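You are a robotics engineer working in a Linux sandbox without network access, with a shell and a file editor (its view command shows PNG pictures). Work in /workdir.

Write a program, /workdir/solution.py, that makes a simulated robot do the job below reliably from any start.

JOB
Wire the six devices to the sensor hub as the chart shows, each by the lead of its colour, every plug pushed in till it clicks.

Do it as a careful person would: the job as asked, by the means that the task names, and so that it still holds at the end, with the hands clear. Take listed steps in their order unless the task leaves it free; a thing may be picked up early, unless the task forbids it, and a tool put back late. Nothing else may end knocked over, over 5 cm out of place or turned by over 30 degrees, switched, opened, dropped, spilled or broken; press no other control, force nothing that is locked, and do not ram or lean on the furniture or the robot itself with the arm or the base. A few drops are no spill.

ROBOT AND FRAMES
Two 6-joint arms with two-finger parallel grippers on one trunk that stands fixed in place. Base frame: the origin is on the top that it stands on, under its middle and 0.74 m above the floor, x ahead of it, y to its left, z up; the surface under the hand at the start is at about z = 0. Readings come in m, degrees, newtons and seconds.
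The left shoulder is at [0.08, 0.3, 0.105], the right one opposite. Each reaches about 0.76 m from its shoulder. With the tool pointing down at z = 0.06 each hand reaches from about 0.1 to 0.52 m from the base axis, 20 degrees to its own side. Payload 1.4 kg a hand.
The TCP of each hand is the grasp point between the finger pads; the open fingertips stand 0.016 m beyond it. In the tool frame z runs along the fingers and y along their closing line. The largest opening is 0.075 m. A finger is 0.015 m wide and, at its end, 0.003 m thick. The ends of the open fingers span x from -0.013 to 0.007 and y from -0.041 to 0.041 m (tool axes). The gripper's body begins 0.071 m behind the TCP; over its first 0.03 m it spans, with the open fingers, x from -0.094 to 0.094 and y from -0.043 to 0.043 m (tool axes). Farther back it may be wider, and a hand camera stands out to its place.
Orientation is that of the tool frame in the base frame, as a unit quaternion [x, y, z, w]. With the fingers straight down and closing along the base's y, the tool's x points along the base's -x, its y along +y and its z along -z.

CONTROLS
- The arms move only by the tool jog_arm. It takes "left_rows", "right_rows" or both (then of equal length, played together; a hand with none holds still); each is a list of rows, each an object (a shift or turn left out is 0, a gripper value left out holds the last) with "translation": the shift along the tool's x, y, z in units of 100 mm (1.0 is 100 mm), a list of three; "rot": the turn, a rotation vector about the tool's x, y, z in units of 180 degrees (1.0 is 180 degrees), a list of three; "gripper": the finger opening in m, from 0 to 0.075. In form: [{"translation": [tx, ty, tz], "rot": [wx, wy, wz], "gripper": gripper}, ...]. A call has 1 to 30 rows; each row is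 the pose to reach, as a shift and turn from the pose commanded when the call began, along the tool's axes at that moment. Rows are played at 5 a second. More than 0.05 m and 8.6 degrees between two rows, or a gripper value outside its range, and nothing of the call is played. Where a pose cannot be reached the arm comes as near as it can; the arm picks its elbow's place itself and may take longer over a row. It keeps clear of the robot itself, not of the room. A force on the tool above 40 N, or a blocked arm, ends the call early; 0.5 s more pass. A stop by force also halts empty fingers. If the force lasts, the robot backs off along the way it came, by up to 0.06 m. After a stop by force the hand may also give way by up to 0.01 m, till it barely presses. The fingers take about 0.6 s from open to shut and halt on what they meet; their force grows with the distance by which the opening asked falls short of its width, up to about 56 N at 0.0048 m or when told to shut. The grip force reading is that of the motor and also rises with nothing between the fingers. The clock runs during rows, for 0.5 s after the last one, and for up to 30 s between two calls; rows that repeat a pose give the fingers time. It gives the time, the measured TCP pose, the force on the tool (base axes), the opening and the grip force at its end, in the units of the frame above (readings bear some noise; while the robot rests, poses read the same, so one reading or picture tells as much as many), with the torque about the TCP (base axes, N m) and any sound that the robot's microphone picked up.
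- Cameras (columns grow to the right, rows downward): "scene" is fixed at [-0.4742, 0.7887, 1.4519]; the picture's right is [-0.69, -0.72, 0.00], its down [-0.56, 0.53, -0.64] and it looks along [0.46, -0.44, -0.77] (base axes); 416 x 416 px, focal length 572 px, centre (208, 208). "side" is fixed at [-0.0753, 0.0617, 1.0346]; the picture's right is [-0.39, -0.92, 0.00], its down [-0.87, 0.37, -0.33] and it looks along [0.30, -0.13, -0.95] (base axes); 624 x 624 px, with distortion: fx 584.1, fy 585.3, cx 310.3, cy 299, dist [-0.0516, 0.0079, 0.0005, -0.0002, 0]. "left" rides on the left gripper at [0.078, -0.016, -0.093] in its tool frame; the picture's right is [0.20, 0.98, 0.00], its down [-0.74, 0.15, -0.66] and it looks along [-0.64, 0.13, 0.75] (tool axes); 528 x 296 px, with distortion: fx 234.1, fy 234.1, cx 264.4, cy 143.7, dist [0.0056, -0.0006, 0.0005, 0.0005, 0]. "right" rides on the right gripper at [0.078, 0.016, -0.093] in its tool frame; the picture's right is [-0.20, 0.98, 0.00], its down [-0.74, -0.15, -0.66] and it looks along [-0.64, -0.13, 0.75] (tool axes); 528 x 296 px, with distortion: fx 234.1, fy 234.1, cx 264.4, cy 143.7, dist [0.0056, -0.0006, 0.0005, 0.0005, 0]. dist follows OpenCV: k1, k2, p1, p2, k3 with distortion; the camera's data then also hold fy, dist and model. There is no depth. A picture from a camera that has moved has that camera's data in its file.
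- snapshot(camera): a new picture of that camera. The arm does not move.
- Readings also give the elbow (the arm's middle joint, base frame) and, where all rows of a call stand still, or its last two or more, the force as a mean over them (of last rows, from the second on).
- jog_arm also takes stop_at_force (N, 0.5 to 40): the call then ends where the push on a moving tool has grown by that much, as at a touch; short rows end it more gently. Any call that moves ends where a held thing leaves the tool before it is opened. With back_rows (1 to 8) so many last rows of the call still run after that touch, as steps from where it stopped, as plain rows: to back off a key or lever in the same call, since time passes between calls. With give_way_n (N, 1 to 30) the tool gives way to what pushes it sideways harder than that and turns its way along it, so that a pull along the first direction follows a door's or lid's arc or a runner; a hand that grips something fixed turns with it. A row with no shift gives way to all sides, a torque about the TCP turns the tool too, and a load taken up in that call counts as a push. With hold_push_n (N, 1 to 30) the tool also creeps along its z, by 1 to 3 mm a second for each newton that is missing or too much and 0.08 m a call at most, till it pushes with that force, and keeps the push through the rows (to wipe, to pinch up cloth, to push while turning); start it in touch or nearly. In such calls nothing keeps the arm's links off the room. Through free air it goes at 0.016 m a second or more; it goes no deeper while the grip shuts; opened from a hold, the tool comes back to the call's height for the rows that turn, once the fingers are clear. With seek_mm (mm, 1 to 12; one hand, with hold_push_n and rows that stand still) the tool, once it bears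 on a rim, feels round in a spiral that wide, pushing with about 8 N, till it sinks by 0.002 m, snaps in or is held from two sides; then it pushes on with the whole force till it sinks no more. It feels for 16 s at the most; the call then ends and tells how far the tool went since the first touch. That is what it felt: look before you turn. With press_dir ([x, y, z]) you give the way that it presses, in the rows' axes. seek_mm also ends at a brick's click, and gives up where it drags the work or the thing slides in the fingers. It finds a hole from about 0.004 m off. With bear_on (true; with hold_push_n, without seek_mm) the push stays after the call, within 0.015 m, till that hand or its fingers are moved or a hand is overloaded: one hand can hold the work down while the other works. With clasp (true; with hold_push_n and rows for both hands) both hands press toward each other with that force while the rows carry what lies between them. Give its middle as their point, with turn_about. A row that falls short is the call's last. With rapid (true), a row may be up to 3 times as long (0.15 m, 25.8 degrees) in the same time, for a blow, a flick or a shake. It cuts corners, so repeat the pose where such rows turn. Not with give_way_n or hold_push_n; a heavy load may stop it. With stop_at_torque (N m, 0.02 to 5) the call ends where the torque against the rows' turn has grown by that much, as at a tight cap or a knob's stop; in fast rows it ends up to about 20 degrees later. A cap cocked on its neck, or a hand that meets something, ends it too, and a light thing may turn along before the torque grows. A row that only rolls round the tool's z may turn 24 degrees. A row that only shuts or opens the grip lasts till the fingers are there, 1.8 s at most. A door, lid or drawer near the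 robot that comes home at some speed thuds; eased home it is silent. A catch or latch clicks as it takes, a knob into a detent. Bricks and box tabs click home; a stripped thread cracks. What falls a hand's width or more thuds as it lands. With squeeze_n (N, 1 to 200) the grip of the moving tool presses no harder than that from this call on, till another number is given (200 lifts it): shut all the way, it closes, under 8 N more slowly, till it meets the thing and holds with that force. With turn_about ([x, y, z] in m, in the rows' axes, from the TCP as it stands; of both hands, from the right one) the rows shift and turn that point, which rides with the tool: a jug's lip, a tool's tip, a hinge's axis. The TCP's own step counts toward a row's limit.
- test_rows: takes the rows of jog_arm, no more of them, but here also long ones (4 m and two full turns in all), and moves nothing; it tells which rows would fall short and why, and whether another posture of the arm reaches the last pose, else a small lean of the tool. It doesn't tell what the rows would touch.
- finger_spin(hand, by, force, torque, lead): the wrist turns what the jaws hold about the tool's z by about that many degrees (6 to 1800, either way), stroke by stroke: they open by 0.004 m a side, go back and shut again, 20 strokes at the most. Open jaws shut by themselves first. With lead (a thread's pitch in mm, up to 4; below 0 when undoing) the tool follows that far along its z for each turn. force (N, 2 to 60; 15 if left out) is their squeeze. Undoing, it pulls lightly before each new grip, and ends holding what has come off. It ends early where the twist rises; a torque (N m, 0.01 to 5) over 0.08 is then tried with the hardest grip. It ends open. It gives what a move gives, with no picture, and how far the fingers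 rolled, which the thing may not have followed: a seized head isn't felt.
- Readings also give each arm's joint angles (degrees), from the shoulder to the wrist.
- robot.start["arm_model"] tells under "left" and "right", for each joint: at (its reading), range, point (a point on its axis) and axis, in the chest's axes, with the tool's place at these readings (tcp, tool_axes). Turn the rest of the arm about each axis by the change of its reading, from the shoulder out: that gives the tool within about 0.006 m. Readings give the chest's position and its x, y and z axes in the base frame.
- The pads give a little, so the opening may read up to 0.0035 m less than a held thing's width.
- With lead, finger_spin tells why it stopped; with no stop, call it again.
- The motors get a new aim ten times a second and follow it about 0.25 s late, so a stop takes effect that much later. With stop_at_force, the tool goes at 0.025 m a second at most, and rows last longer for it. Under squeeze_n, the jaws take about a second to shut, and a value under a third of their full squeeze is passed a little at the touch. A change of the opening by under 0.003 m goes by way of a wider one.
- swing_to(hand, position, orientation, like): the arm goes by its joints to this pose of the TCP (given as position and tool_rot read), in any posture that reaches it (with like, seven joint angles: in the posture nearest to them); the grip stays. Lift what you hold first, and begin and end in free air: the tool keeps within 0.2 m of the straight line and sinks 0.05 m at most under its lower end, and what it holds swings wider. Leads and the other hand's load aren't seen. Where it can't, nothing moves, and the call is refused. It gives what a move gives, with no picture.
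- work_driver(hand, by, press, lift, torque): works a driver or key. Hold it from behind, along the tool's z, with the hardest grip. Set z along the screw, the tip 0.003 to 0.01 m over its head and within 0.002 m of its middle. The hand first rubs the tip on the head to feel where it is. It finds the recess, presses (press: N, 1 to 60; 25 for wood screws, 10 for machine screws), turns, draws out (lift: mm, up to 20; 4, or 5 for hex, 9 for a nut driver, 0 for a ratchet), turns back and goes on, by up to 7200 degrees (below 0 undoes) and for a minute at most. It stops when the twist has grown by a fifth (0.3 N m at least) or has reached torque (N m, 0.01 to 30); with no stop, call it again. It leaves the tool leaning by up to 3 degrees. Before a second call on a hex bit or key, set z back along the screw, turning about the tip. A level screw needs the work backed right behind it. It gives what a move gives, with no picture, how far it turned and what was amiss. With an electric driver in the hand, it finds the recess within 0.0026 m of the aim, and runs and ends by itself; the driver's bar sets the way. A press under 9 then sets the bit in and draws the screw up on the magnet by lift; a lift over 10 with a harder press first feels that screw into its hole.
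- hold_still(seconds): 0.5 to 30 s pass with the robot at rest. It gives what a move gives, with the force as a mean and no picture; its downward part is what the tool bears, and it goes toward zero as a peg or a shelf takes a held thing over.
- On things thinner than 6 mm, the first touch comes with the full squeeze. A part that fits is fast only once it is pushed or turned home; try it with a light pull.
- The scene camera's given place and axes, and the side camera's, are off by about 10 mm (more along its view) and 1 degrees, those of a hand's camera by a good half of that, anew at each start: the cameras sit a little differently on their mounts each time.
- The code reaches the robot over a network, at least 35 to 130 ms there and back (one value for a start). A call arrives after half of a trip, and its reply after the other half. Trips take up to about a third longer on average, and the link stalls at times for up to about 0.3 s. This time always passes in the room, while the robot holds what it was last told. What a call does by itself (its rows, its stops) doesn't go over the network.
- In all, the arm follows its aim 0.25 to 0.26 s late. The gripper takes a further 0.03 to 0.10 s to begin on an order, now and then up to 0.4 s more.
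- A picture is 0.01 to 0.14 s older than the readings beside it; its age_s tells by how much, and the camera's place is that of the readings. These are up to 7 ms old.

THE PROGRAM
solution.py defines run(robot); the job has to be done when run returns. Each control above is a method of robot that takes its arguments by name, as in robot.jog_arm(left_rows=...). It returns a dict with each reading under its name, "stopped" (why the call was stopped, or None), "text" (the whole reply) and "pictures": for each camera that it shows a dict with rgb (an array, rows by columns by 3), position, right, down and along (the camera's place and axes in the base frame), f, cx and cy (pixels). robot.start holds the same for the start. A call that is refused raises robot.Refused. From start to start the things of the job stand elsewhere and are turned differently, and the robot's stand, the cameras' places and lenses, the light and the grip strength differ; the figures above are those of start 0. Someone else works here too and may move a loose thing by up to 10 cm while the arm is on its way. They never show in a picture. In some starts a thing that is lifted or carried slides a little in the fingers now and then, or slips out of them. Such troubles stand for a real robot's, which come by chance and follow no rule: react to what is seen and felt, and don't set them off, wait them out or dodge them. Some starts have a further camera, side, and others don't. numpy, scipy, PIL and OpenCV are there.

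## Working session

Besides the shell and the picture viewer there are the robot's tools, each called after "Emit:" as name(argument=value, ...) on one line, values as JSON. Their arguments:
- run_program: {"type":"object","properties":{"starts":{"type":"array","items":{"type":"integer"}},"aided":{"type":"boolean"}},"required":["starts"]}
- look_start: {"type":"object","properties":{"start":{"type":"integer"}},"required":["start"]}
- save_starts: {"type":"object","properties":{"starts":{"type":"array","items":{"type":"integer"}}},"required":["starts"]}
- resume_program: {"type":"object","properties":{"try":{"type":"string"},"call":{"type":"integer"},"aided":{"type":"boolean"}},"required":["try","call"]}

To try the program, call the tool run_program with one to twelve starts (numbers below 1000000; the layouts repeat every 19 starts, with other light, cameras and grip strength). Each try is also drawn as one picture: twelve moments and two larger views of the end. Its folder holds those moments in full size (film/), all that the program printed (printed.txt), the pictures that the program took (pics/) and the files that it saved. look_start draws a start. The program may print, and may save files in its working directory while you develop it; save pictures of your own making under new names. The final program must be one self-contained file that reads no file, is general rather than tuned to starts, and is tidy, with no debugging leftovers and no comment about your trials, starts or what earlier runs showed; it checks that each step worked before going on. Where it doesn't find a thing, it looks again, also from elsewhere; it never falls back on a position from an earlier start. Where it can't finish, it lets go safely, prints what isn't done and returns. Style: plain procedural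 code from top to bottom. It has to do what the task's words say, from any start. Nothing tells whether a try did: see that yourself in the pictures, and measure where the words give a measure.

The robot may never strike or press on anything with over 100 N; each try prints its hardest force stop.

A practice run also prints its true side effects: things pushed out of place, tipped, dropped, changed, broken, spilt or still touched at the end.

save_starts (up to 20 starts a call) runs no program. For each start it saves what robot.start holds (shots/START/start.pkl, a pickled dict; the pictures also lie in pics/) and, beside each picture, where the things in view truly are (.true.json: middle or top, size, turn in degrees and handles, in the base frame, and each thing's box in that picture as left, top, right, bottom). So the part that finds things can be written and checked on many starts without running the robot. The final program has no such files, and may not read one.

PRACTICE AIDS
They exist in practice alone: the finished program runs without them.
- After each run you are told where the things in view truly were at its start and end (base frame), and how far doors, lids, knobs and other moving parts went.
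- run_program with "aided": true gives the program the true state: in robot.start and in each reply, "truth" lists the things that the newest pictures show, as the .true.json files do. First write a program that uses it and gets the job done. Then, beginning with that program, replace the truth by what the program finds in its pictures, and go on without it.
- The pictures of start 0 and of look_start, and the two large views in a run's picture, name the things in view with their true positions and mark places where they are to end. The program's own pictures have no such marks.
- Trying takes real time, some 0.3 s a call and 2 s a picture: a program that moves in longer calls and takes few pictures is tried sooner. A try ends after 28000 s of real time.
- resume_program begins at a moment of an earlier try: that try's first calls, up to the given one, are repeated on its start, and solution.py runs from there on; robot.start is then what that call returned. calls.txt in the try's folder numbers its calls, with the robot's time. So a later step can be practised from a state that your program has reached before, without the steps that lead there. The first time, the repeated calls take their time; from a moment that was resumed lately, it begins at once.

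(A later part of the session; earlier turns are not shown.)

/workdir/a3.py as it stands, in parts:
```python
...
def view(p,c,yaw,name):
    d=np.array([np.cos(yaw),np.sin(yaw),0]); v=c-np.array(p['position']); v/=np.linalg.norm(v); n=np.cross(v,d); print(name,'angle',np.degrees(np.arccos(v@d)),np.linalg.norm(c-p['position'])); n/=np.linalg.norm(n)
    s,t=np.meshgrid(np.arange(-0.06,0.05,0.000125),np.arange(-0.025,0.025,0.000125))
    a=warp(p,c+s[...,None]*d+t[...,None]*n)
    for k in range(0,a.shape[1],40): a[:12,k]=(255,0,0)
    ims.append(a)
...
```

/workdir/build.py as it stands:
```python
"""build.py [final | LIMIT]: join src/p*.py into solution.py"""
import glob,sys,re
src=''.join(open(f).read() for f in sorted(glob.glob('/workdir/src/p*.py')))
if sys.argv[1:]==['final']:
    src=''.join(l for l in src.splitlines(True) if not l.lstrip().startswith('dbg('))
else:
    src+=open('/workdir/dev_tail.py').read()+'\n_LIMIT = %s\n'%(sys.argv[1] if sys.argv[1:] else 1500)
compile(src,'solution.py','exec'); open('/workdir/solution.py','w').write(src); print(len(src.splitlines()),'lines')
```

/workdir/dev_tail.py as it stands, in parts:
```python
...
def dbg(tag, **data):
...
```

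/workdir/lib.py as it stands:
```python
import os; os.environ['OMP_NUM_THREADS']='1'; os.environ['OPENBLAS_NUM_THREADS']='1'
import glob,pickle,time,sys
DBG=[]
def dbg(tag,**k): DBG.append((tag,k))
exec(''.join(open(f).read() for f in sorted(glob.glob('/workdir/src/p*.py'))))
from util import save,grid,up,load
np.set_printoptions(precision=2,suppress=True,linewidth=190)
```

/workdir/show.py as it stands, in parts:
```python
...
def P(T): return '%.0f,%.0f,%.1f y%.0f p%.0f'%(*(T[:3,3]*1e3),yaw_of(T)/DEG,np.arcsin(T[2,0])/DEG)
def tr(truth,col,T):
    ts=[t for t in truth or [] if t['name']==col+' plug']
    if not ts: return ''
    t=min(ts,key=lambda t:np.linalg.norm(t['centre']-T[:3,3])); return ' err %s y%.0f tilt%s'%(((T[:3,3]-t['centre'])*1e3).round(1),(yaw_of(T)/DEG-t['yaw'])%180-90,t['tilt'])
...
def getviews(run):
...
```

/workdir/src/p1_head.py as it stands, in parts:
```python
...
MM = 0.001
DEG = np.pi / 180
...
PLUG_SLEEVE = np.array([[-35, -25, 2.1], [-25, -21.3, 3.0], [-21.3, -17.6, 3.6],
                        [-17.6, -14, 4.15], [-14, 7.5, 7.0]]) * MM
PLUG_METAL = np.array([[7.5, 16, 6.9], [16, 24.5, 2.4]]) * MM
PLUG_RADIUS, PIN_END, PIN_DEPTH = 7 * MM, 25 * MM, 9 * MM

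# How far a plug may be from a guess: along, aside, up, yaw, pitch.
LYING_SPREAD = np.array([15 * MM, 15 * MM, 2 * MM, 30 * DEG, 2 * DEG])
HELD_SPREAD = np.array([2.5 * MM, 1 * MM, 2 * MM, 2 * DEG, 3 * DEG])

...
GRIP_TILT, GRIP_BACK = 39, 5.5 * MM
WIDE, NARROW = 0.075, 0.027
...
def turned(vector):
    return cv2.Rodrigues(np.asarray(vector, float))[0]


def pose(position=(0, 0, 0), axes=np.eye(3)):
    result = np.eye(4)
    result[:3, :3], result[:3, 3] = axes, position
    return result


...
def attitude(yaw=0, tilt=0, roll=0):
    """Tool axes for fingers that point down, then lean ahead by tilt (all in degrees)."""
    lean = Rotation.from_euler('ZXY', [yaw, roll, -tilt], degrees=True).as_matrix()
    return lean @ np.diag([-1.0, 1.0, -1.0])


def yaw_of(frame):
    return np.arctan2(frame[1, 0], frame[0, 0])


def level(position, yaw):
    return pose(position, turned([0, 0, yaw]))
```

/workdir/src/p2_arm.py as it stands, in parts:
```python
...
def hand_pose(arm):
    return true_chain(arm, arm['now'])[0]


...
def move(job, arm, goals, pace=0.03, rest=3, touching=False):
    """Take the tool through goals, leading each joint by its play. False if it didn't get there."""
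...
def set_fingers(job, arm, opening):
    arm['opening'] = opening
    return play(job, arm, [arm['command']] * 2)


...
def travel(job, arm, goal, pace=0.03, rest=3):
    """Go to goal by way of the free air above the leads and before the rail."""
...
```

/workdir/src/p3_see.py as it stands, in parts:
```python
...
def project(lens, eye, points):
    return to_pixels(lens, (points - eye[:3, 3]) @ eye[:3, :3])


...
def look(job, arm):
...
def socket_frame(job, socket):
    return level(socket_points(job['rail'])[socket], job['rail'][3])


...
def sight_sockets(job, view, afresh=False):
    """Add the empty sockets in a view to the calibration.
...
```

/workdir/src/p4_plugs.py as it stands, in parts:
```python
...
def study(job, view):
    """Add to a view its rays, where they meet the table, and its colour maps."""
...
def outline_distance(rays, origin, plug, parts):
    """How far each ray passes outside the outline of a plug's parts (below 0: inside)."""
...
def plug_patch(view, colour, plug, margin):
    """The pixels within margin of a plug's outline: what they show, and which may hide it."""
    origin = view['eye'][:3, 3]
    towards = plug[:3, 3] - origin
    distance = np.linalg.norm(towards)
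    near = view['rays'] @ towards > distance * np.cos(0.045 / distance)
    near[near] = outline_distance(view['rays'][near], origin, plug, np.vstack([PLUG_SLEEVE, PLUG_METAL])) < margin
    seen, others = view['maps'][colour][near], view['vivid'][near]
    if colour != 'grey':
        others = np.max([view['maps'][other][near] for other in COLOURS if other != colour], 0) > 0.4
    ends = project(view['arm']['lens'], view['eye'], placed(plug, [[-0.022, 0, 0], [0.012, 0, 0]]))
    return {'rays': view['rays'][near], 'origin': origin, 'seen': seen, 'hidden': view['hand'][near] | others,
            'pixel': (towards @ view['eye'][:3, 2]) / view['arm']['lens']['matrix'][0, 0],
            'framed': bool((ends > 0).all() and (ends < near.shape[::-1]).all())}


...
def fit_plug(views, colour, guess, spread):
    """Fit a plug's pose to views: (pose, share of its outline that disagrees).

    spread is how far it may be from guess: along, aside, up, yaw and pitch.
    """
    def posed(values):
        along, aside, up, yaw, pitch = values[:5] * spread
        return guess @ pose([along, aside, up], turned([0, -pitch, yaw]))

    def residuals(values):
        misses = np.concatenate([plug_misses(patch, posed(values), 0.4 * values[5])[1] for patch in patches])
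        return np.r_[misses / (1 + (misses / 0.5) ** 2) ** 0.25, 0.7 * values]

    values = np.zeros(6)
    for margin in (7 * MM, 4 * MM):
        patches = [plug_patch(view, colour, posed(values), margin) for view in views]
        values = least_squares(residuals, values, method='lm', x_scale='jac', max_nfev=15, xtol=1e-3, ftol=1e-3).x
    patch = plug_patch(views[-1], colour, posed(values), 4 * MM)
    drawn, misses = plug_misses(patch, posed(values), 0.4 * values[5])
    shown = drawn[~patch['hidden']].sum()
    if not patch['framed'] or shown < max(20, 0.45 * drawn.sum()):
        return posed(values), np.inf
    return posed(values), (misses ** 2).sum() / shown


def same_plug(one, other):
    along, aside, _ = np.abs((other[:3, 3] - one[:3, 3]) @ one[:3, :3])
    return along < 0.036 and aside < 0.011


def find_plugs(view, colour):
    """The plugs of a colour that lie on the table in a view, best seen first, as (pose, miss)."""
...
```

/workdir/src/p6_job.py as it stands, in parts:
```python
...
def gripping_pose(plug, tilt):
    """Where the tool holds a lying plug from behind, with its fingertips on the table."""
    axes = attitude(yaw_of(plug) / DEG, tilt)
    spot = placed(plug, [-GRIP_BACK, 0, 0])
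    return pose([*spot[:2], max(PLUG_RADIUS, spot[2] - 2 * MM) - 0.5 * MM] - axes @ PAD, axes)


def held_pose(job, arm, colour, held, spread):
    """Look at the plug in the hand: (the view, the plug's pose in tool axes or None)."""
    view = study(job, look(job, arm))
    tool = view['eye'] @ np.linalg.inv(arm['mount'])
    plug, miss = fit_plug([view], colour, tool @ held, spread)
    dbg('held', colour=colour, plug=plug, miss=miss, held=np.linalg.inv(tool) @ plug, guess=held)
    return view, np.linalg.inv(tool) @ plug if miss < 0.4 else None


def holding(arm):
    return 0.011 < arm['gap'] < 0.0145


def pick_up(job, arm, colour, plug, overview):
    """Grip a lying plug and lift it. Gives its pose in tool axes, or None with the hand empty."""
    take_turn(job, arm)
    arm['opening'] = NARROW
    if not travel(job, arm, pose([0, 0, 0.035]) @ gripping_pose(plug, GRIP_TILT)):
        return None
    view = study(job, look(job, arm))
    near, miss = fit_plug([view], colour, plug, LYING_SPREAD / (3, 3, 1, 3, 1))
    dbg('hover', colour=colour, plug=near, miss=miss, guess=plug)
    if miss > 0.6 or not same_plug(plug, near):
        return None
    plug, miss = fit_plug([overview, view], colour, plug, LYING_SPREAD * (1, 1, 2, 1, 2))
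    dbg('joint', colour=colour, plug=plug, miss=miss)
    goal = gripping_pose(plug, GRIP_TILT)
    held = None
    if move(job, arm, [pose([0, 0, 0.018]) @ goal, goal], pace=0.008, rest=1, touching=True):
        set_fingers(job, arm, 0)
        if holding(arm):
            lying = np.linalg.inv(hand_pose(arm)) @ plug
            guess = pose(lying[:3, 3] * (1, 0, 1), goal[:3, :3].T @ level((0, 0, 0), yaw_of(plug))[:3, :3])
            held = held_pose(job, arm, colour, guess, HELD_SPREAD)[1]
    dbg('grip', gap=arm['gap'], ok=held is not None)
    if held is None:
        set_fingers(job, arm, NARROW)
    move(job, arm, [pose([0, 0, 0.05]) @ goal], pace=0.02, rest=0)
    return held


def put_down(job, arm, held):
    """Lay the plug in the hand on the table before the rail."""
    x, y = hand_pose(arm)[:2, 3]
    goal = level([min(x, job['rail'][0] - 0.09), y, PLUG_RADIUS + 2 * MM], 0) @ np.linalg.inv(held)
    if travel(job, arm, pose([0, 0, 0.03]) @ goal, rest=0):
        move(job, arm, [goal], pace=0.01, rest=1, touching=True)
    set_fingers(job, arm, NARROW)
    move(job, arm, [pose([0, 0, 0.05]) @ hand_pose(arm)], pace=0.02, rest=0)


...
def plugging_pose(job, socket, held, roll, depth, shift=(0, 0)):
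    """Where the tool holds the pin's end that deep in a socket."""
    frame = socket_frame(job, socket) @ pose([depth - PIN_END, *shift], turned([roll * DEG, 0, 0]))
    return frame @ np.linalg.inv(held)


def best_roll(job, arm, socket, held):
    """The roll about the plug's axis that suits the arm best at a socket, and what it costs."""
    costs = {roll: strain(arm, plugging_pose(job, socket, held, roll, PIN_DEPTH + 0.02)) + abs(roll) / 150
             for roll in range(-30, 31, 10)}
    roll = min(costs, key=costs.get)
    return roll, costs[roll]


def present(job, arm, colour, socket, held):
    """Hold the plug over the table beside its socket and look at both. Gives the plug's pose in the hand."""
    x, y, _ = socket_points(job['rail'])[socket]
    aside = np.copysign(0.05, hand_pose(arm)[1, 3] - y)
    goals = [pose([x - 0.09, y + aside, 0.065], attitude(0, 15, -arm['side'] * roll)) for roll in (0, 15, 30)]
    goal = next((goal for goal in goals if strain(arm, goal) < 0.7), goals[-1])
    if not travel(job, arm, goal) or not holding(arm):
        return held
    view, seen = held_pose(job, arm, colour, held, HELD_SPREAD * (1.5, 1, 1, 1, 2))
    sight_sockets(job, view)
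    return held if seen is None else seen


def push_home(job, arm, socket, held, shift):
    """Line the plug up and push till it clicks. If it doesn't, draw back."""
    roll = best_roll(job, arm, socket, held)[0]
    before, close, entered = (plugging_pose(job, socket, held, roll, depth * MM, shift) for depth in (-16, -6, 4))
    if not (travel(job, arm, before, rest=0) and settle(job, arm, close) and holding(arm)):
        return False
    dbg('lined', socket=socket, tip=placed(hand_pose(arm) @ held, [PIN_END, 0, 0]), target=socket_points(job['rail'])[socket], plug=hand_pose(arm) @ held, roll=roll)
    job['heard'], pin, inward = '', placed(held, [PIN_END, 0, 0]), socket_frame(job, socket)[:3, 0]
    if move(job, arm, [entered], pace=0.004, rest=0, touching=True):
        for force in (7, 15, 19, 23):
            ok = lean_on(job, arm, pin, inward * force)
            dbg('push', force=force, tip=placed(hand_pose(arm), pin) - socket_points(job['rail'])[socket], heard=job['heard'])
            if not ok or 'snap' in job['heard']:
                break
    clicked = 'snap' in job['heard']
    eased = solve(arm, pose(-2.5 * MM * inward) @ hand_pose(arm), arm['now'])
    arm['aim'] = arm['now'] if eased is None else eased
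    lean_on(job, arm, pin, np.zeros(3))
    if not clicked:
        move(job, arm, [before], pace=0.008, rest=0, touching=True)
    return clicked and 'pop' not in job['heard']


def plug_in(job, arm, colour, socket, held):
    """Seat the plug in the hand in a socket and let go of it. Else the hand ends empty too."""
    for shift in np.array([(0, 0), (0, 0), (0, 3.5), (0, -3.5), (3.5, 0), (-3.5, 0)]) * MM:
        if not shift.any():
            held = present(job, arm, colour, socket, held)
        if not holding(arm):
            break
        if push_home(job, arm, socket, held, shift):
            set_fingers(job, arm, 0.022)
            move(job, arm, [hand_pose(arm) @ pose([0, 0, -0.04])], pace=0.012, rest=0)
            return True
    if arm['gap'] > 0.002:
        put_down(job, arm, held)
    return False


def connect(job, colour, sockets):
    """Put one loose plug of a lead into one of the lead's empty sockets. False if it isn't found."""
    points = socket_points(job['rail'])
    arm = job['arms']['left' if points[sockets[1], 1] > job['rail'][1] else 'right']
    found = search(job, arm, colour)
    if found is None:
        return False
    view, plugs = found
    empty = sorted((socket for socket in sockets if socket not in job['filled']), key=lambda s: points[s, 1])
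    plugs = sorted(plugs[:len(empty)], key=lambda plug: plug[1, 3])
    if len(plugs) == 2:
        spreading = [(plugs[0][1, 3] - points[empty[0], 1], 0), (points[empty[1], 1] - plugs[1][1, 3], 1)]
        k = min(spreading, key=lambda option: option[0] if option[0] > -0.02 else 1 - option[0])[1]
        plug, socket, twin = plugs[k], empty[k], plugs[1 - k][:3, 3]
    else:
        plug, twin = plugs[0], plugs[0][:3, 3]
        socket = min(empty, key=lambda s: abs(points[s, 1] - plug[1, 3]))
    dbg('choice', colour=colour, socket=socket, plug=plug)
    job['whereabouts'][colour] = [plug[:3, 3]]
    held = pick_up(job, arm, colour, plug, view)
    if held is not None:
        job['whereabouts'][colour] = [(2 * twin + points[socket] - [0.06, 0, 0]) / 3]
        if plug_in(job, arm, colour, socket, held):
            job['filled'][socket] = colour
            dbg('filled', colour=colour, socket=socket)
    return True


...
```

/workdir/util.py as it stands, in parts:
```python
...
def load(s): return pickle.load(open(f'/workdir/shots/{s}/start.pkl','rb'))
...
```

View /workdir/v/t.png

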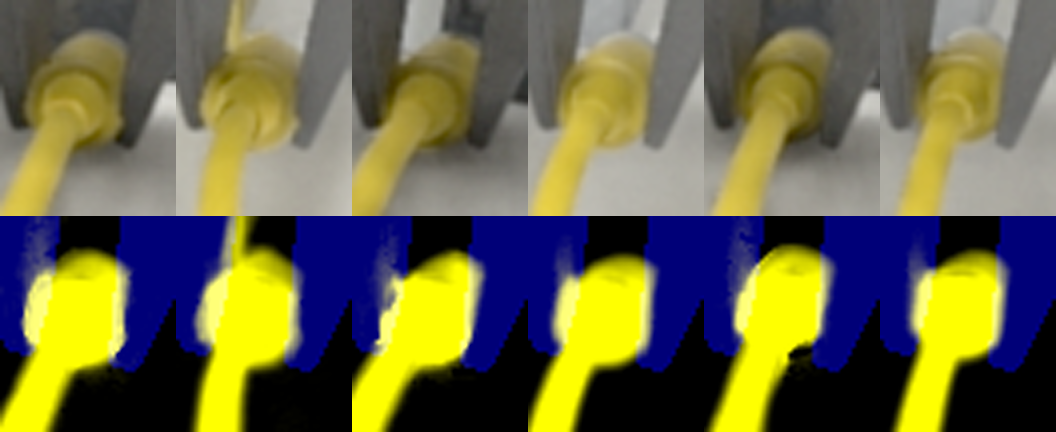

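```bash
cd /workdir && python3 - <<'E'
s=open('src/p4_plugs.py').read()
s=s.replace("""    spread is how far it may be from guess: along, aside, up, yaw and pitch.""","""    spread is how far it may be from guess: along, aside, up and yaw.""")
s=s.replace("""        along, aside, up, yaw, pitch = values[:5] * spread
        return guess @ pose([along, aside, up], turned([0, -pitch, yaw]))""","""        along, aside, up, yaw = values[:4] * spread
        return guess @ level([along, aside, up], yaw)""")
s=s.replace("0.4 * values[5]","0.4 * values[4]").replace("values = np.zeros(6)","values = np.zeros(5)").replace("0.7 * values]","1.5 * values]")
s=s.replace("""    ends = project(view""","""    cable = outline_distance(view['rays'][near], origin, plug, CABLE_ROOM) < 0
    cable &= outline_distance(view['rays'][near], origin, plug, PLUG_SLEEVE[1:]) > 0
    ends = project(view""").replace("'hidden': view['hand'][near] | others,","'hidden': view['hand'][near] | others | cable,")
open('src/p4_plugs.py','w').write(s)
s=open('src/p1_head.py').read()
s=s.replace("""# How far a plug may be from a guess: along, aside, up, yaw, pitch.
LYING_SPREAD = np.array([15 * MM, 15 * MM, 2 * MM, 30 * DEG, 2 * DEG])
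HELD_SPREAD = np.array([2.5 * MM, 1 * MM, 2 * MM, 2 * DEG, 3 * DEG])""","""# How far a plug may be from a guess: along, aside, up and yaw.
LYING_SPREAD = np.array([15 * MM, 15 * MM, 1 * MM, 30 * DEG])
HOVER_SPREAD = np.array([1.5 * MM, 5 * MM, 1.5 * MM, 10 * DEG])
HELD_SPREAD = np.array([0, 0, 3 * MM, 0])""")
s=s.replace("PLUG_RADIUS, PIN_END","CABLE_ROOM = np.array([[-60, -36, 4.5]]) * MM\nPLUG_RADIUS, PIN_END")
open('src/p1_head.py','w').write(s)
E
cat > t3.py <<'E'
from show import *
V,job=getviews('011')
for k,v in enumerate(V):
    for tag,d in v['fits']:
        study(dict(rail=v['rail']),v)
        if tag=='hover':
            p,m=fit_plug([v],'yellow',level(d['guess'][:3,3],yaw_of(d['guess'])),HOVER_SPREAD); print(k,'hover',P(p),round(m,2),tr(v['truth'],'yellow',p))
        if tag=='search':
            for p,m in find_plugs(v,'yellow'): print(k,'search',P(p),round(m,2),tr(v['truth'],'yellow',p))
            break
        if tag!='held': continue
        tool=v['eye']@np.linalg.inv(v['arm']['mount'])
        H=pose(np.array([-2,0,14])*MM,attitude(0,39).T)
        p,m=fit_plug([v],'yellow',tool@H,HELD_SPREAD)
        print(k,'up',round((np.linalg.inv(tool@H)@p)[2,3]*1e3,1),round(m,2),tr(v['truth'],'yellow',p))
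E
python3 t3.py
```

```text
14 search 409,11,7.0 y-1 p0 0.01  err [-3.3  1.8 -0. ] y-0 tilt90
14 search 408,75,7.0 y-2 p0 0.01  err [-3.8  2.4  0. ] y-1 tilt90
15 hover 408,74,8.6 y-2 p0 0.01  err [-4.5  0.5  1.6] y-1 tilt90
16 up -0.9 0.01  err [-4.8  2.9  0.6] y-1 tilt91
17 up -0.3 0.05  err [-2.4  1.8  3.6] y-3 tilt67
18 up -0.8 0.02  err [-2.5  1.9  2.8] y-2 tilt67
19 search 433,91,7.0 y3 p0 0.01  err [-4.6  0.7  0. ] y-1 tilt90
19 search 389,209,7.0 y17 p0 0.01  err [-2.5  2.  -0. ] y-1 tilt90
20 hover 433,92,8.2 y3 p0 0.01  err [-5.5  1.6  1.2] y-1 tilt90
21 up -0.8 0.03  err [-8.5  2.6  0.7] y1 tilt91
22 up -1.0 0.03  err [-5.4  2.2  4.6] y-2 tilt67
23 up -1.0 0.03  err [-6.7  1.4  5. ] y-2 tilt66
24 search 425,75,7.0 y-7 p0 0.01  err [-2.7  0.7 -0. ] y-1 tilt90
24 search 417,212,7.0 y24 p0 0.02  err [-2.7  1.1  0. ] y-0 tilt90
25 hover 425,77,8.0 y-7 p0 0.01  err [-3.4  3.4  1. ] y-1 tilt90
26 up 0.0 0.04  err [-12.3   3.3   1.6] y-2 tilt91
27 up -0.7 0.04  err [-9.5  2.6  5.4] y-4 tilt67
28 up -0.8 0.04  err [-9.7  1.6  6. ] y-4 tilt68
29 search 421,39,7.0 y-15 p0 0.01  err [-3.9  1.  -0. ] y-1 tilt90
29 search 414,206,7.0 y22 p0 0.02  err [-2.7  1.7  0. ] y-0 tilt90
30 hover 413,205,8.5 y22 p0 0.08  err [-3.5  1.4  1.5] y0 tilt90
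31 up 1.5 0.21  err [-6.1  1.9  3.4] y-0 tilt91
32 up -0.7 0.03  err [-3.5  2.2  3.6] y-2 tilt67
33 up -0.9 0.02  err [-2.9  2.2  3.3] y-1 tilt67
34 search 418,53,7.0 y-13 p0 0.01  err [-3.8  0.9 -0. ] y0 tilt90
34 search 391,213,7.0 y23 p0 0.01  err [-2.4  2.2 -0. ] y-1 tilt90
35 hover 418,55,8.8 y-13 p0 0.01  err [-3.5  2.6  1.8] y-0 tilt90
36 up 0.4 0.01  err [-10.    4.6   2. ] y-1 tilt90
```

```bash
cd /workdir && python3 - <<'E'
s=open('src/p6_job.py').read()
a=s.index("def held_pose"); b=s.index("def holding")
s=s[:a]+'''def held_pose(job, view, colour, held):
    """The pose in tool axes of the plug in the hand, its height corrected by a view if that shows it well."""
    tool = study(job, view)['eye'] @ np.linalg.inv(view['arm']['mount'])
    plug, miss = fit_plug([view], colour, tool @ held, HELD_SPREAD)
    dbg('held', colour=colour, plug=plug, miss=miss, held=np.linalg.inv(tool) @ plug, guess=held)
    return np.linalg.inv(tool) @ plug if miss < 0.12 else held


'''+s[b:]
a=s.index("    view = study(job, look(job, arm))\n    near, miss"); b=s.index("def put_down")
s=s[:a]+'''    near, miss = fit_plug([study(job, look(job, arm))], colour, plug, HOVER_SPREAD)
    dbg('hover', colour=colour, plug=near, miss=miss, guess=plug)
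    if miss > 0.5 or not same_plug(plug, near):
        return None
    goal = gripping_pose(near, GRIP_TILT)
    held = None
    if move(job, arm, [pose([0, 0, 0.018]) @ goal, goal], pace=0.008, rest=1, touching=True):
        set_fingers(job, arm, 0)
        if holding(arm):
            tool = hand_pose(arm)
            lying = np.linalg.inv(tool) @ level(near[:3, 3], yaw_of(tool) + np.pi)
            lying[1, 3] = 0
            held = held_pose(job, look(job, arm), colour, lying)
    dbg('grip', gap=arm['gap'], ok=held is not None)
    if held is None:
        set_fingers(job, arm, NARROW)
    move(job, arm, [pose([0, 0, 0.05]) @ goal], pace=0.02, rest=0)
    return held


'''+s[b:]
s=s.replace("def pick_up(job, arm, colour, plug, overview):","def pick_up(job, arm, colour, plug):").replace("pick_up(job, arm, colour, plug, view)","pick_up(job, arm, colour, plug)")
a=s.index("def present"); b=s.index("def push_home")
s=s[:a]+'''def take_aim(job, arm, colour, socket, held):
    """Hold the plug beside its socket and look at both: (its pose in the hand, the socket's shift)."""
    goal = plugging_pose(job, socket, held, best_roll(job, arm, socket, held)[0], -45 * MM)
    aside = np.copysign(35 * MM, hand_pose(arm)[1, 3] - goal[1, 3])
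    if not travel(job, arm, pose([0, aside, 18 * MM]) @ goal) or not holding(arm):
        return held, np.zeros(2)
    view = look(job, arm)
    shift = sight_sockets(job, view).get(socket, np.zeros(3))[1:]
    return held_pose(job, view, colour, held), shift


'''+s[b:]
s=s.replace("""    for shift in np.array([(0, 0), (0, 0), (0, 3.5), (0, -3.5), (3.5, 0), (-3.5, 0)]) * MM:
        if not shift.any():
            held = present(job, arm, colour, socket, held)
        if not holding(arm):
            break
        if push_home(job, arm, socket, held, shift):""","""    for step in np.array([(0, 0), (0, 0), (0, 3.5), (0, -3.5), (3.5, 0), (-3.5, 0)]) * MM:
        if not step.any():
            held, shift = take_aim(job, arm, colour, socket, held)
        if not holding(arm):
            break
        if push_home(job, arm, socket, held, shift + step):""")
s=s.replace("""    frame = socket_frame(job, socket) @ pose([depth - PIN_END, *shift], turned([roll * DEG, 0, 0]))""","""    frame = socket_frame(job, socket) @ pose([depth - PIN_END, *shift], turned([roll * DEG, 0, 0]))""")
s=s.replace("for force in (7, 15, 19, 23)","for force in (9, 15, 19, 23)").replace("for depth in (-16, -6, 4)","for depth in (-20, -8, 4)")
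open('src/p6_job.py','w').write(s)
E
python3 build.py 420
```

```text
963 lines
```

Emit:
run_program(starts=[8], aided=true)

```text
start 8: the program ran to its end; ended at 420 s after 284 calls; force stops 0; side effects: sw grey lead b is still touched; picture: runs/012_start8/film.png
truly, at the start (base frame, m): grey lead middle [0.19, 0.064, 0.004]; grey plug middle [0.282, 0.151, 0.007], turned -60.0 degrees; grey plug middle [0.313, 0.095, 0.007], turned -63.0 degrees; yellow lead middle [0.29, 0.042, 0.003]; yellow plug middle [0.412, 0.073, 0.007], turned -91.0 degrees; yellow plug middle [0.412, 0.009, 0.007], turned -91.0 degrees; orange lead middle [0.234, 0.338, 0.003]; orange plug middle [0.359, 0.316, 0.007], turned -114.0 degrees; orange plug middle [0.332, 0.258, 0.007], turned -114.0 degrees; blue lead middle [0.265, -0.192, 0.004]; blue plug middle [0.391, -0.184, 0.008], turned -98.0 degrees; blue plug middle [0.379, -0.245, 0.007], turned -101.0 degrees; green lead middle [0.203, -0.311, 0.003]; green plug middle [0.33, -0.313, 0.007], turned -106.0 degrees; green plug middle [0.312, -0.375, 0.007], turned -106.0 degrees; purple lead middle [0.299, -0.145, 0.004]
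truly, at the end (base frame, m): grey lead middle [0.296, 0.088, 0.012]; grey plug middle [0.332, 0.229, 0.007], turned -44.0 degrees; grey plug middle [0.442, 0.026, 0.034], turned -91.0 degrees; yellow lead middle [0.342, 0.14, 0.018]; yellow plug middle [0.455, 0.247, 0.035], turned -89.0 degrees; yellow plug middle [0.454, 0.066, 0.034], turned -89.0 degrees; orange lead middle [0.234, 0.338, 0.003]; orange plug middle [0.359, 0.316, 0.007], turned -114.0 degrees; orange plug middle [0.332, 0.258, 0.007], turned -114.0 degrees; blue lead middle [0.265, -0.192, 0.004]; blue plug middle [0.391, -0.184, 0.008], turned -98.0 degrees; blue plug middle [0.379, -0.245, 0.007], turned -101.0 degrees; green lead middle [0.203, -0.311, 0.003]; green plug middle [0.33, -0.313, 0.007], turned -106.0 degrees; green plug middle [0.312, -0.375, 0.007], turned -106.0 degrees; purple lead middle [0.299, -0.145, 0.004]
       ~~~~~~~^^^^^^^^^^^^^^^^^^^^^^
  File "solution.py", line 885, in connect
    if plug_in(job, arm, colour, socket, held):
       ~~~~~~~^^^^^^^^^^^^^^^^^^^^^^^^^^^^^^^^
  File "solution.py", line 854, in plug_in
    if push_home(job, arm, socket, held, shift + step):
       ~~~~~~~~~^^^^^^^^^^^^^^^^^^^^^^^^^^^^^^^^^^^^^^
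  File "solution.py", line 832, in push_home
    if move(job, arm, [entered], pace=0.004, rest=0, touching=True):
       ~~~~^^^^^^^^^^^^^^^^^^^^^^^^^^^^^^^^^^^^^^^^^^^^^^^^^^^^^^^^
  File "solution.py", line 236, in move
    dbg('move', arm=arm['name'], goal=goals[-1], off=twist_between(goals[-1], hand_pose(arm)), rest=rest, touching=touching)
    ~~~^^^^^^^^^^^^^^^^^^^^^^^^^^^^^^^^^^^^^^^^^^^^^^^^^^^^^^^^^^^^^^^^^^^^^^^^^^^^^^^^^^^^^^^^^^^^^^^^^^^^^^^^^^^^^^^^^^^^^
  File "solution.py", line 932, in dbg
    raise TimeoutError('dev limit')
TimeoutError: dev limit

filled 2 clock 420.4
```

```bash
cd /workdir && python3 show.py 012 50 230 | cut -c1-200
```

```text
51 c31 v13 tips left [ 6.9  2.6 -1.9] [ 0.2 -0.9 -0.1  0.8]
54 c33 v14 search yellow ['408,11,7.0 y-1 p0 m0.01 err [-4.   1.5 -0. ] y-0 tilt90', '407,75,7.0 y-1 p0 m0.01 err [-4.5  2.2  0. ] y-0 tilt90']
54 c33 v14 choice yellow 1 407,75,7.0 y-1 p0
58 c35 v15 hover 408,74,8.0 y-2 p0 m0.01  err [-4.   1.3  1. ] y-1 tilt90
61 c38 v16 held [-1.4 -0.  14.2] p39.2 y-0.0 m0.01  err [-3.9  3.6  0.8] y0 tilt91
61 c38 v16 grip {'gap': 0.0124, 'ok': True}
66 c41 v17 held [-1.1 -0.  14.4] p39.2 y-0.0 m0.31  err [-2.4  1.8  1.3] y0 tilt91
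69 c44 v17 lined 1 [-7.9 -0.6 -0.5] roll 0  err [-2.   2.6  0.4] y-0 tilt91
72 c46 v17 push 9 [7.  0.9 1.7] 
74 c47 v17 push 15 [10.2  1.4  3.2] 
75 c48 v17 push 19 [11.7  1.4  4.4] 
76 49 REPLY stopped in row 3 (left hand): the arm was blocked; the commanded pose is now the meas  [5.9, -1.1, -5.2] [-0.4, -0.3, 0.5]
76 c49 v17 push 23 [11.8  1.2  1.4] snap
80 c52 v17 filled {'colour': 'yellow', 'socket': 1}
83 c54 v18 search yellow ['430,7,7.0 y-42 p0 m0.01 err [-4.7  1.3 -0. ] y-1 tilt90']
83 c54 v18 choice yellow 3 430,7,7.0 y-42 p0
87 c56 v19 hover 432,9,7.5 y-42 p0 m0.01  err [-2.9  2.9  0.5] y-1 tilt90
91 c59 v20 held [-0.  -0.  13.4] p39.7 y0.7 m0.00  err [-4.1  4.1  0.4] y-0 tilt92
91 c59 v20 grip {'gap': 0.0122, 'ok': True}
95 c62 v21 held [ 0.3  0.  13.7] p39.7 y0.7 m0.02  err [-3.9  1.5  1.4] y-0 tilt92
102 c67 v21 lined 3 [-8.1 -0.2 -0. ] roll 0  err [-3.8  1.3 -0. ] y-0 tilt92
104 c69 v21 push 9 [5.8 2.3 0.5] 
106 c70 v21 push 15 [9.4 2.3 1.8] 
107 c71 v21 push 19 [12.8  2.6  2.9] snap
112 c74 v21 filled {'colour': 'yellow', 'socket': 3}
115 c76 v22 search grey ['296,149,6.9 y40 p0 m0.15 err [-2.8  5.  -0.1] y2 tilt90', '283,158,6.9 y28 p0 m0.16 err [-2.4  4.  -0.1] y-1 tilt90']
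115 c76 v22 choice grey 4 296,149,6.9 y40 p0
119 c78 v23 hover 296,150,7.9 y39 p0 m0.20  err [-2.9  6.4  0.9] y1 tilt90
127 c80 v23 grip {'gap': 0.0261, 'ok': False}
133 c84 v24 search grey ['291,158,7.0 y25 p0 m0.02 err [-0.9  3.1 -0. ] y-2 tilt90', '302,142,7.0 y44 p0 m0.05 err [-2.   3.2 -0. ] y1 tilt90']
133 c84 v24 choice grey 4 302,142,7.0 y44 p0
138 c86 v25 hover 300,146,7.9 y47 p0 m0.22  err [-4.1  6.8  0.9] y4 tilt90
146 c88 v25 grip {'gap': 0.0261, 'ok': False}
152 c92 v26 search grey ['299,161,7.0 y32 p0 m0.02 err [-1.3  4.  -0. ] y-0 tilt90', '310,138,6.9 y44 p0 m0.02 err [-0.9  3.6 -0.1] y1 tilt90']
152 c92 v26 choice grey 4 310,138,6.9 y44 p0
156 c94 v27 hover 309,140,7.4 y44 p0 m0.14  err [-1.8  5.7  0.4] y1 tilt90
160 c97 v28 held [-0.9  0.  14.4] p39.6 y-0.4 minf  err [-1.7  4.8  1.8] y-1 tilt91
160 c97 v28 grip {'gap': 0.0124, 'ok': True}
164 c100 v29 held [ 0.9 -0.  16.6] p39.6 y-0.4 m0.10  err [ 0.5  2.6 -1.7] y-2 tilt91
168 c103 v29 lined 4 [-8.7  1.2 -0.4] roll 0  err [-0.6  2.1 -3.2] y-2 tilt91
171 c105 v29 push 9 [5.9 0.4 2.2] 
172 c106 v29 push 15 [7.6 1.2 2.6] 
174 c107 v29 push 19 [8.6 1.6 3.6] 
175 c108 v29 push 23 [9.5 1.9 3.9] 
180 c112 v30 held [ 0.9 -0.  16.5] p39.6 y-0.4 m0.12  err [-0.1  2.2 -1. ] y-1 tilt92
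185 c115 v30 lined 4 [-8.3  0.5 -0.1] roll 0  err [-0.6  0.9 -4. ] y-1 tilt91
187 c117 v30 push 9 [6.  2.7 2.1] 
189 c118 v30 push 15 [7.5 3.4 3. ] 
190 c119 v30 push 19 [8.8 3.9 3.7] 
191 c120 v30 push 23 [9.7 4.3 4.2] 
199 c125 v30 lined 4 [-8.1  0.4  4.3] roll 0  err [-1.4  0.9 -3.6] y-2 tilt91
202 c127 v30 push 9 [6.1 0.6 5.7] 
203 c128 v30 push 15 [7.8 1.1 7. ] 
204 c129 v30 push 19 [8.7 1.4 7.4] 
205 c130 v30 push 23 [9.9 2.4 8.2] 
214 c136 v30 lined 4 [-9.3 -0.2 -3.6] roll 0  err [-2.5 -0.7 -3.6] y-2 tilt91
217 c138 v30 push 9 [6.3 1.2 0.3] 
218 c139 v30 push 15 [7.8 1.7 1.1] 
219 c140 v30 push 19 [8.5 2.3 1.7] 
221 c141 v30 push 23 [9.9 2.7 2.5] 
228 c146 v30 lined 4 [-7.5  3.8  0.2] roll 0  err [-0.8  1.4 -3.9] y-1 tilt91
```

```bash
cd /workdir && python3 show.py 012 230 420 | grep -v push | cut -c1-170; python3 show.py 012 v 22 23 27 28 29 30; ls runs/012_start8/film
```

```text
242 c156 v30 lined 4 [-7.9 -3.6 -0. ] roll 0  err [-1.2  1.  -3.8] y-2 tilt91
260 c169 v31 search grey ['388,19,6.9 y-33 p0 m0.03 err [ 0.9 -0.8 -3.1] y-1 tilt79', '322,211,6.9 y37 p0 m0.07 err [-1.1  3.9 -0.1] y0 tilt90']
260 c169 v31 choice grey 4 388,19,6.9 y-33 p0
264 c171 v32 hover 388,18,7.7 y-34 p0 m0.11  err [ 1.5 -1.9 -2.3] y-2 tilt79
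268 c174 v33 held [-5.  -0.1 10.3] p39.3 y0.5 m0.14  err [ 0.3 -0.4  4.2] y-0 tilt80
268 c174 v33 grip {'gap': 0.0126, 'ok': True}
272 c177 v34 held [-3.8 -0.  11.8] p39.3 y0.5 m0.20  err [1.7 1.2 2.7] y-0 tilt80
275 c179 v34 lined 4 [-7.7 -0.4  0.6] roll 0  err [ 3.3  1.3 -2.5] y-0 tilt81
287 c188 v35 held [-4.2 -0.  11.3] p39.3 y0.5 m0.20  err [1.8 1.9 3.7] y1 tilt81
291 c191 v35 lined 4 [-8.9 -0.7 -0.4] roll 0  err [ 2.2  0.1 -2.3] y0 tilt80
304 c200 v35 lined 4 [-7.7  0.4  3.4] roll 0  err [ 2.4  1.  -2.6] y-0 tilt80
317 c210 v35 lined 4 [-9.  -0.8 -4.5] roll 0  err [ 2.1 -0.  -1.5] y0 tilt80
331 c220 v35 lined 4 [-8.3  3.1  0.4] roll 0  err [ 1.8  0.9 -2.5] y0 tilt80
344 c229 v35 lined 4 [-7.8 -2.7 -0.5] roll 0  err [ 3.3  2.  -2.6] y-0 tilt80
362 c242 v36 search grey ['329,231,6.9 y45 p0 m0.04 err [-1.7  3.2 -0.1] y-1 tilt90', '389,18,6.9 y-27 p0 m0.05 err [ 1.2 -1.7 -3.1] y2 tilt77']
362 c242 v36 choice grey 4 389,18,6.9 y-27 p0
366 c244 v37 hover 392,21,7.5 y-35 p0 m0.16  err [ 3.6  0.6 -2.5] y-6 tilt77
369 c247 v38 held [-5.7 -0.1 10.2] p39.4 y0.7 m0.20  err [0.6 0.7 4.7] y1 tilt77
369 c247 v38 grip {'gap': 0.0126, 'ok': True}
374 c250 v39 held [-4.  -0.  12.3] p39.4 y0.7 m0.26  err [1.5 1.1 2.1] y0 tilt77
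378 c253 v39 lined 4 [-8.1 -0.5  0.1] roll 0  err [ 3.1  2.3 -2.7] y1 tilt77
390 c262 v40 held [-5.3 -0.1 10.7] p39.4 y0.7 m0.26  err [3.  1.7 5.3] y1 tilt77
393 c264 v40 lined 4 [-7.6  0.1  0.1] roll 0  err [ 3.5  1.7 -2.9] y1 tilt77
406 c273 v40 lined 4 [-7.9 -0.8  4.1] roll 0  err [ 3.2  1.9 -2.9] y0 tilt77
419 c283 v40 lined 4 [-8.5 -1.  -2.7] roll 0  err [ 2.6  0.8 -2.6] y0 tilt77
00_0s.png
01_25s.png
02_51s.png
03_68s.png
04_95s.png
05_119s.png
06_156s.png
07_194s.png
08_239s.png
09_279s.png
10_345s.png
11_420s.png
```

View /workdir/v/t.png

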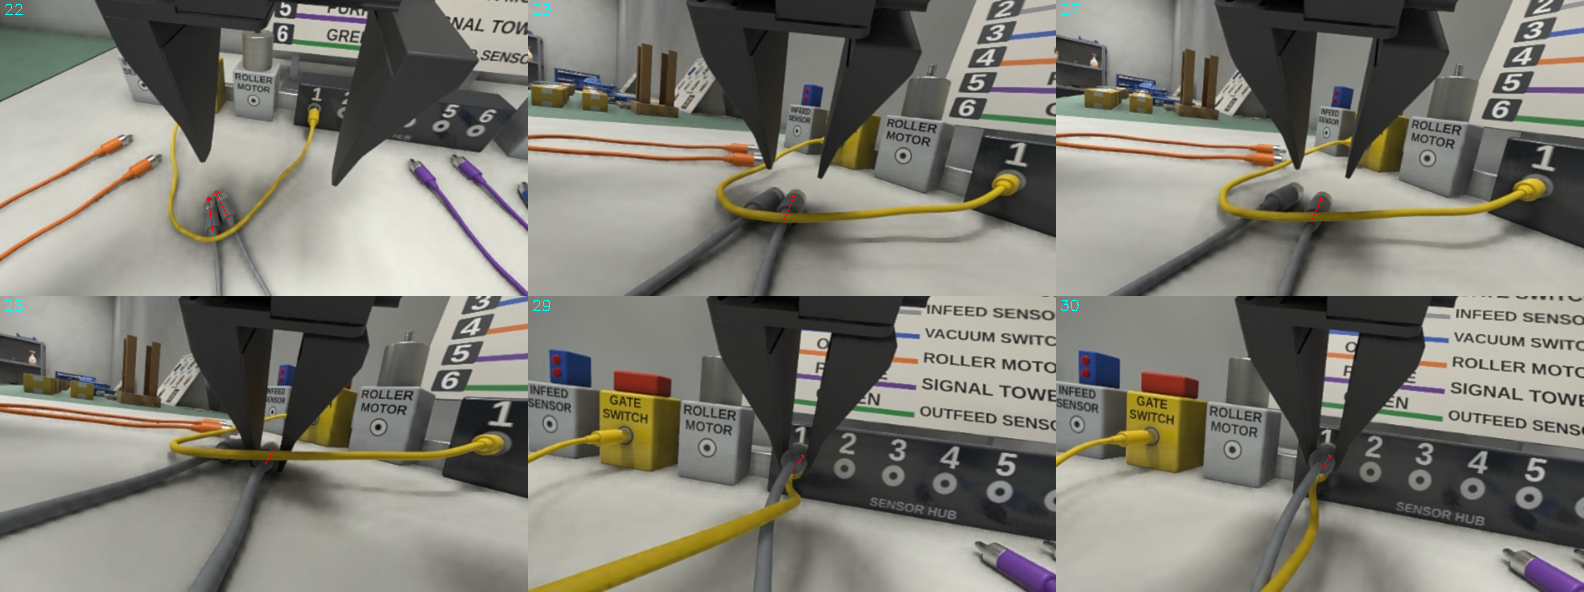

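```bash
cd /workdir && head -4 runs/012_start8/calls.txt; sed -n 60,64p runs/012_start8/calls.txt; tail -2 runs/012_start8/calls.txt; stat -c '%y %n' runs/005_start*/log.pkl runs/011*/log.pkl runs/012*/log.pkl; python3 - <<'E'
import pickle
L,st,job=pickle.load(open('/workdir/runs/012_start8/log.pkl','rb'))
for t in L[-1][4] or L[-2][4]: print({k:v for k,v in t.items() if k!='box'})
E
```

```text
1 1.4 s jog_arm
2 2.9 s jog_arm
3 5.5 s jog_arm
4 5.7 s snapshot
60 92.2 s jog_arm
61 95.2 s jog_arm
62 95.3 s snapshot
63 96.7 s jog_arm
64 97.9 s jog_arm
283 419.2 s jog_arm
284 420.4 s jog_arm
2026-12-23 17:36:52.422603650 +0000 runs/005_start1/log.pkl
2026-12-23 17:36:46.986603451 +0000 runs/005_start13/log.pkl
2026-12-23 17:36:48.122603493 +0000 runs/005_start2/log.pkl
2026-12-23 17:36:50.073053967 +0000 runs/005_start6/log.pkl
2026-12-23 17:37:13.242604411 +0000 runs/005_start8/log.pkl
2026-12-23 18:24:20.554707747 +0000 runs/011_start8/log.pkl
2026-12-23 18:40:16.534742687 +0000 runs/012_start8/log.pkl
{'name': 'grey lead', 'centre': [0.296, 0.088, 0.012], 'corners': [[0.229, 0.093, 0.002], [0.251, 0.034, 0.003], [0.42, 0.026, 0.039], [0.316, 0.213, 0.007]], 'top_z': 0.042}
{'name': 'grey plug', 'centre': [0.332, 0.229, 0.007], 'size': [0.014, 0.014, 0.05], 'yaw': -44.0, 'tilt': 90, 'foot_top_z': [-0.001, 0.015]}
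{'name': 'grey plug', 'centre': [0.442, 0.026, 0.034], 'size': [0.014, 0.014, 0.05], 'yaw': -91.0, 'tilt': 77, 'foot_top_z': [0.021, 0.047]}
{'name': 'yellow lead', 'centre': [0.342, 0.14, 0.018], 'corners': [[0.287, 0.168, 0.003], [0.286, 0.094, 0.011], [0.431, 0.066, 0.034], [0.432, 0.246, 0.034]], 'top_z': 0.034}
{'name': 'yellow plug', 'centre': [0.455, 0.247, 0.035], 'size': [0.014, 0.014, 0.05], 'yaw': -89.0, 'tilt': 91, 'foot_top_z': [0.027, 0.043]}
{'name': 'yellow plug', 'centre': [0.454, 0.066, 0.034], 'size': [0.014, 0.014, 0.05], 'yaw': -89.0, 'tilt': 92, 'foot_top_z': [0.026, 0.042]}
{'name': 'orange lead', 'centre': [0.234, 0.338, 0.003], 'corners': [[0.15, 0.354, 0.002], [0.312, 0.267, 0.007], [0.338, 0.325, 0.007], [0.172, 0.391, 0.002]], 'top_z': 0.007}
{'name': 'orange plug', 'centre': [0.359, 0.316, 0.007], 'size': [0.014, 0.014, 0.05], 'yaw': -114.0, 'tilt': 90, 'foot_top_z': [0.0, 0.014]}
{'name': 'orange plug', 'centre': [0.332, 0.258, 0.007], 'size': [0.014, 0.014, 0.05], 'yaw': -114.0, 'tilt': 90, 'foot_top_z': [0.0, 0.014]}
{'name': 'blue lead', 'centre': [0.265, -0.192, 0.004], 'corners': [[0.183, -0.198, 0.002], [0.357, -0.241, 0.007], [0.368, -0.181, 0.008], [0.19, -0.159, 0.002]], 'top_z': 0.009}
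{'name': 'blue plug', 'centre': [0.391, -0.184, 0.008], 'size': [0.014, 0.014, 0.05], 'yaw': -98.0, 'tilt': 88, 'foot_top_z': [0.0, 0.016]}
{'name': 'blue plug', 'centre': [0.379, -0.245, 0.007], 'size': [0.014, 0.014, 0.05], 'yaw': -101.0, 'tilt': 90, 'foot_top_z': [0.0, 0.014]}
{'name': 'green lead', 'centre': [0.203, -0.311, 0.003], 'corners': [[0.121, -0.311, 0.002], [0.29, -0.369, 0.007], [0.308, -0.307, 0.007], [0.13, -0.271, 0.002]], 'top_z': 0.007}
{'name': 'green plug', 'centre': [0.33, -0.313, 0.007], 'size': [0.014, 0.014, 0.05], 'yaw': -106.0, 'tilt': 90, 'foot_top_z': [0.0, 0.014]}
{'name': 'green plug', 'centre': [0.312, -0.375, 0.007], 'size': [0.014, 0.014, 0.05], 'yaw': -106.0, 'tilt': 90, 'foot_top_z': [0.0, 0.014]}
{'name': 'purple lead', 'centre': [0.299, -0.145, 0.004], 'corners': [[0.217, -0.153, 0.007], [0.228, -0.193, 0.003], [0.404, -0.139, 0.007], [0.381, -0.081, 0.007]], 'top_z': 0.007}
```

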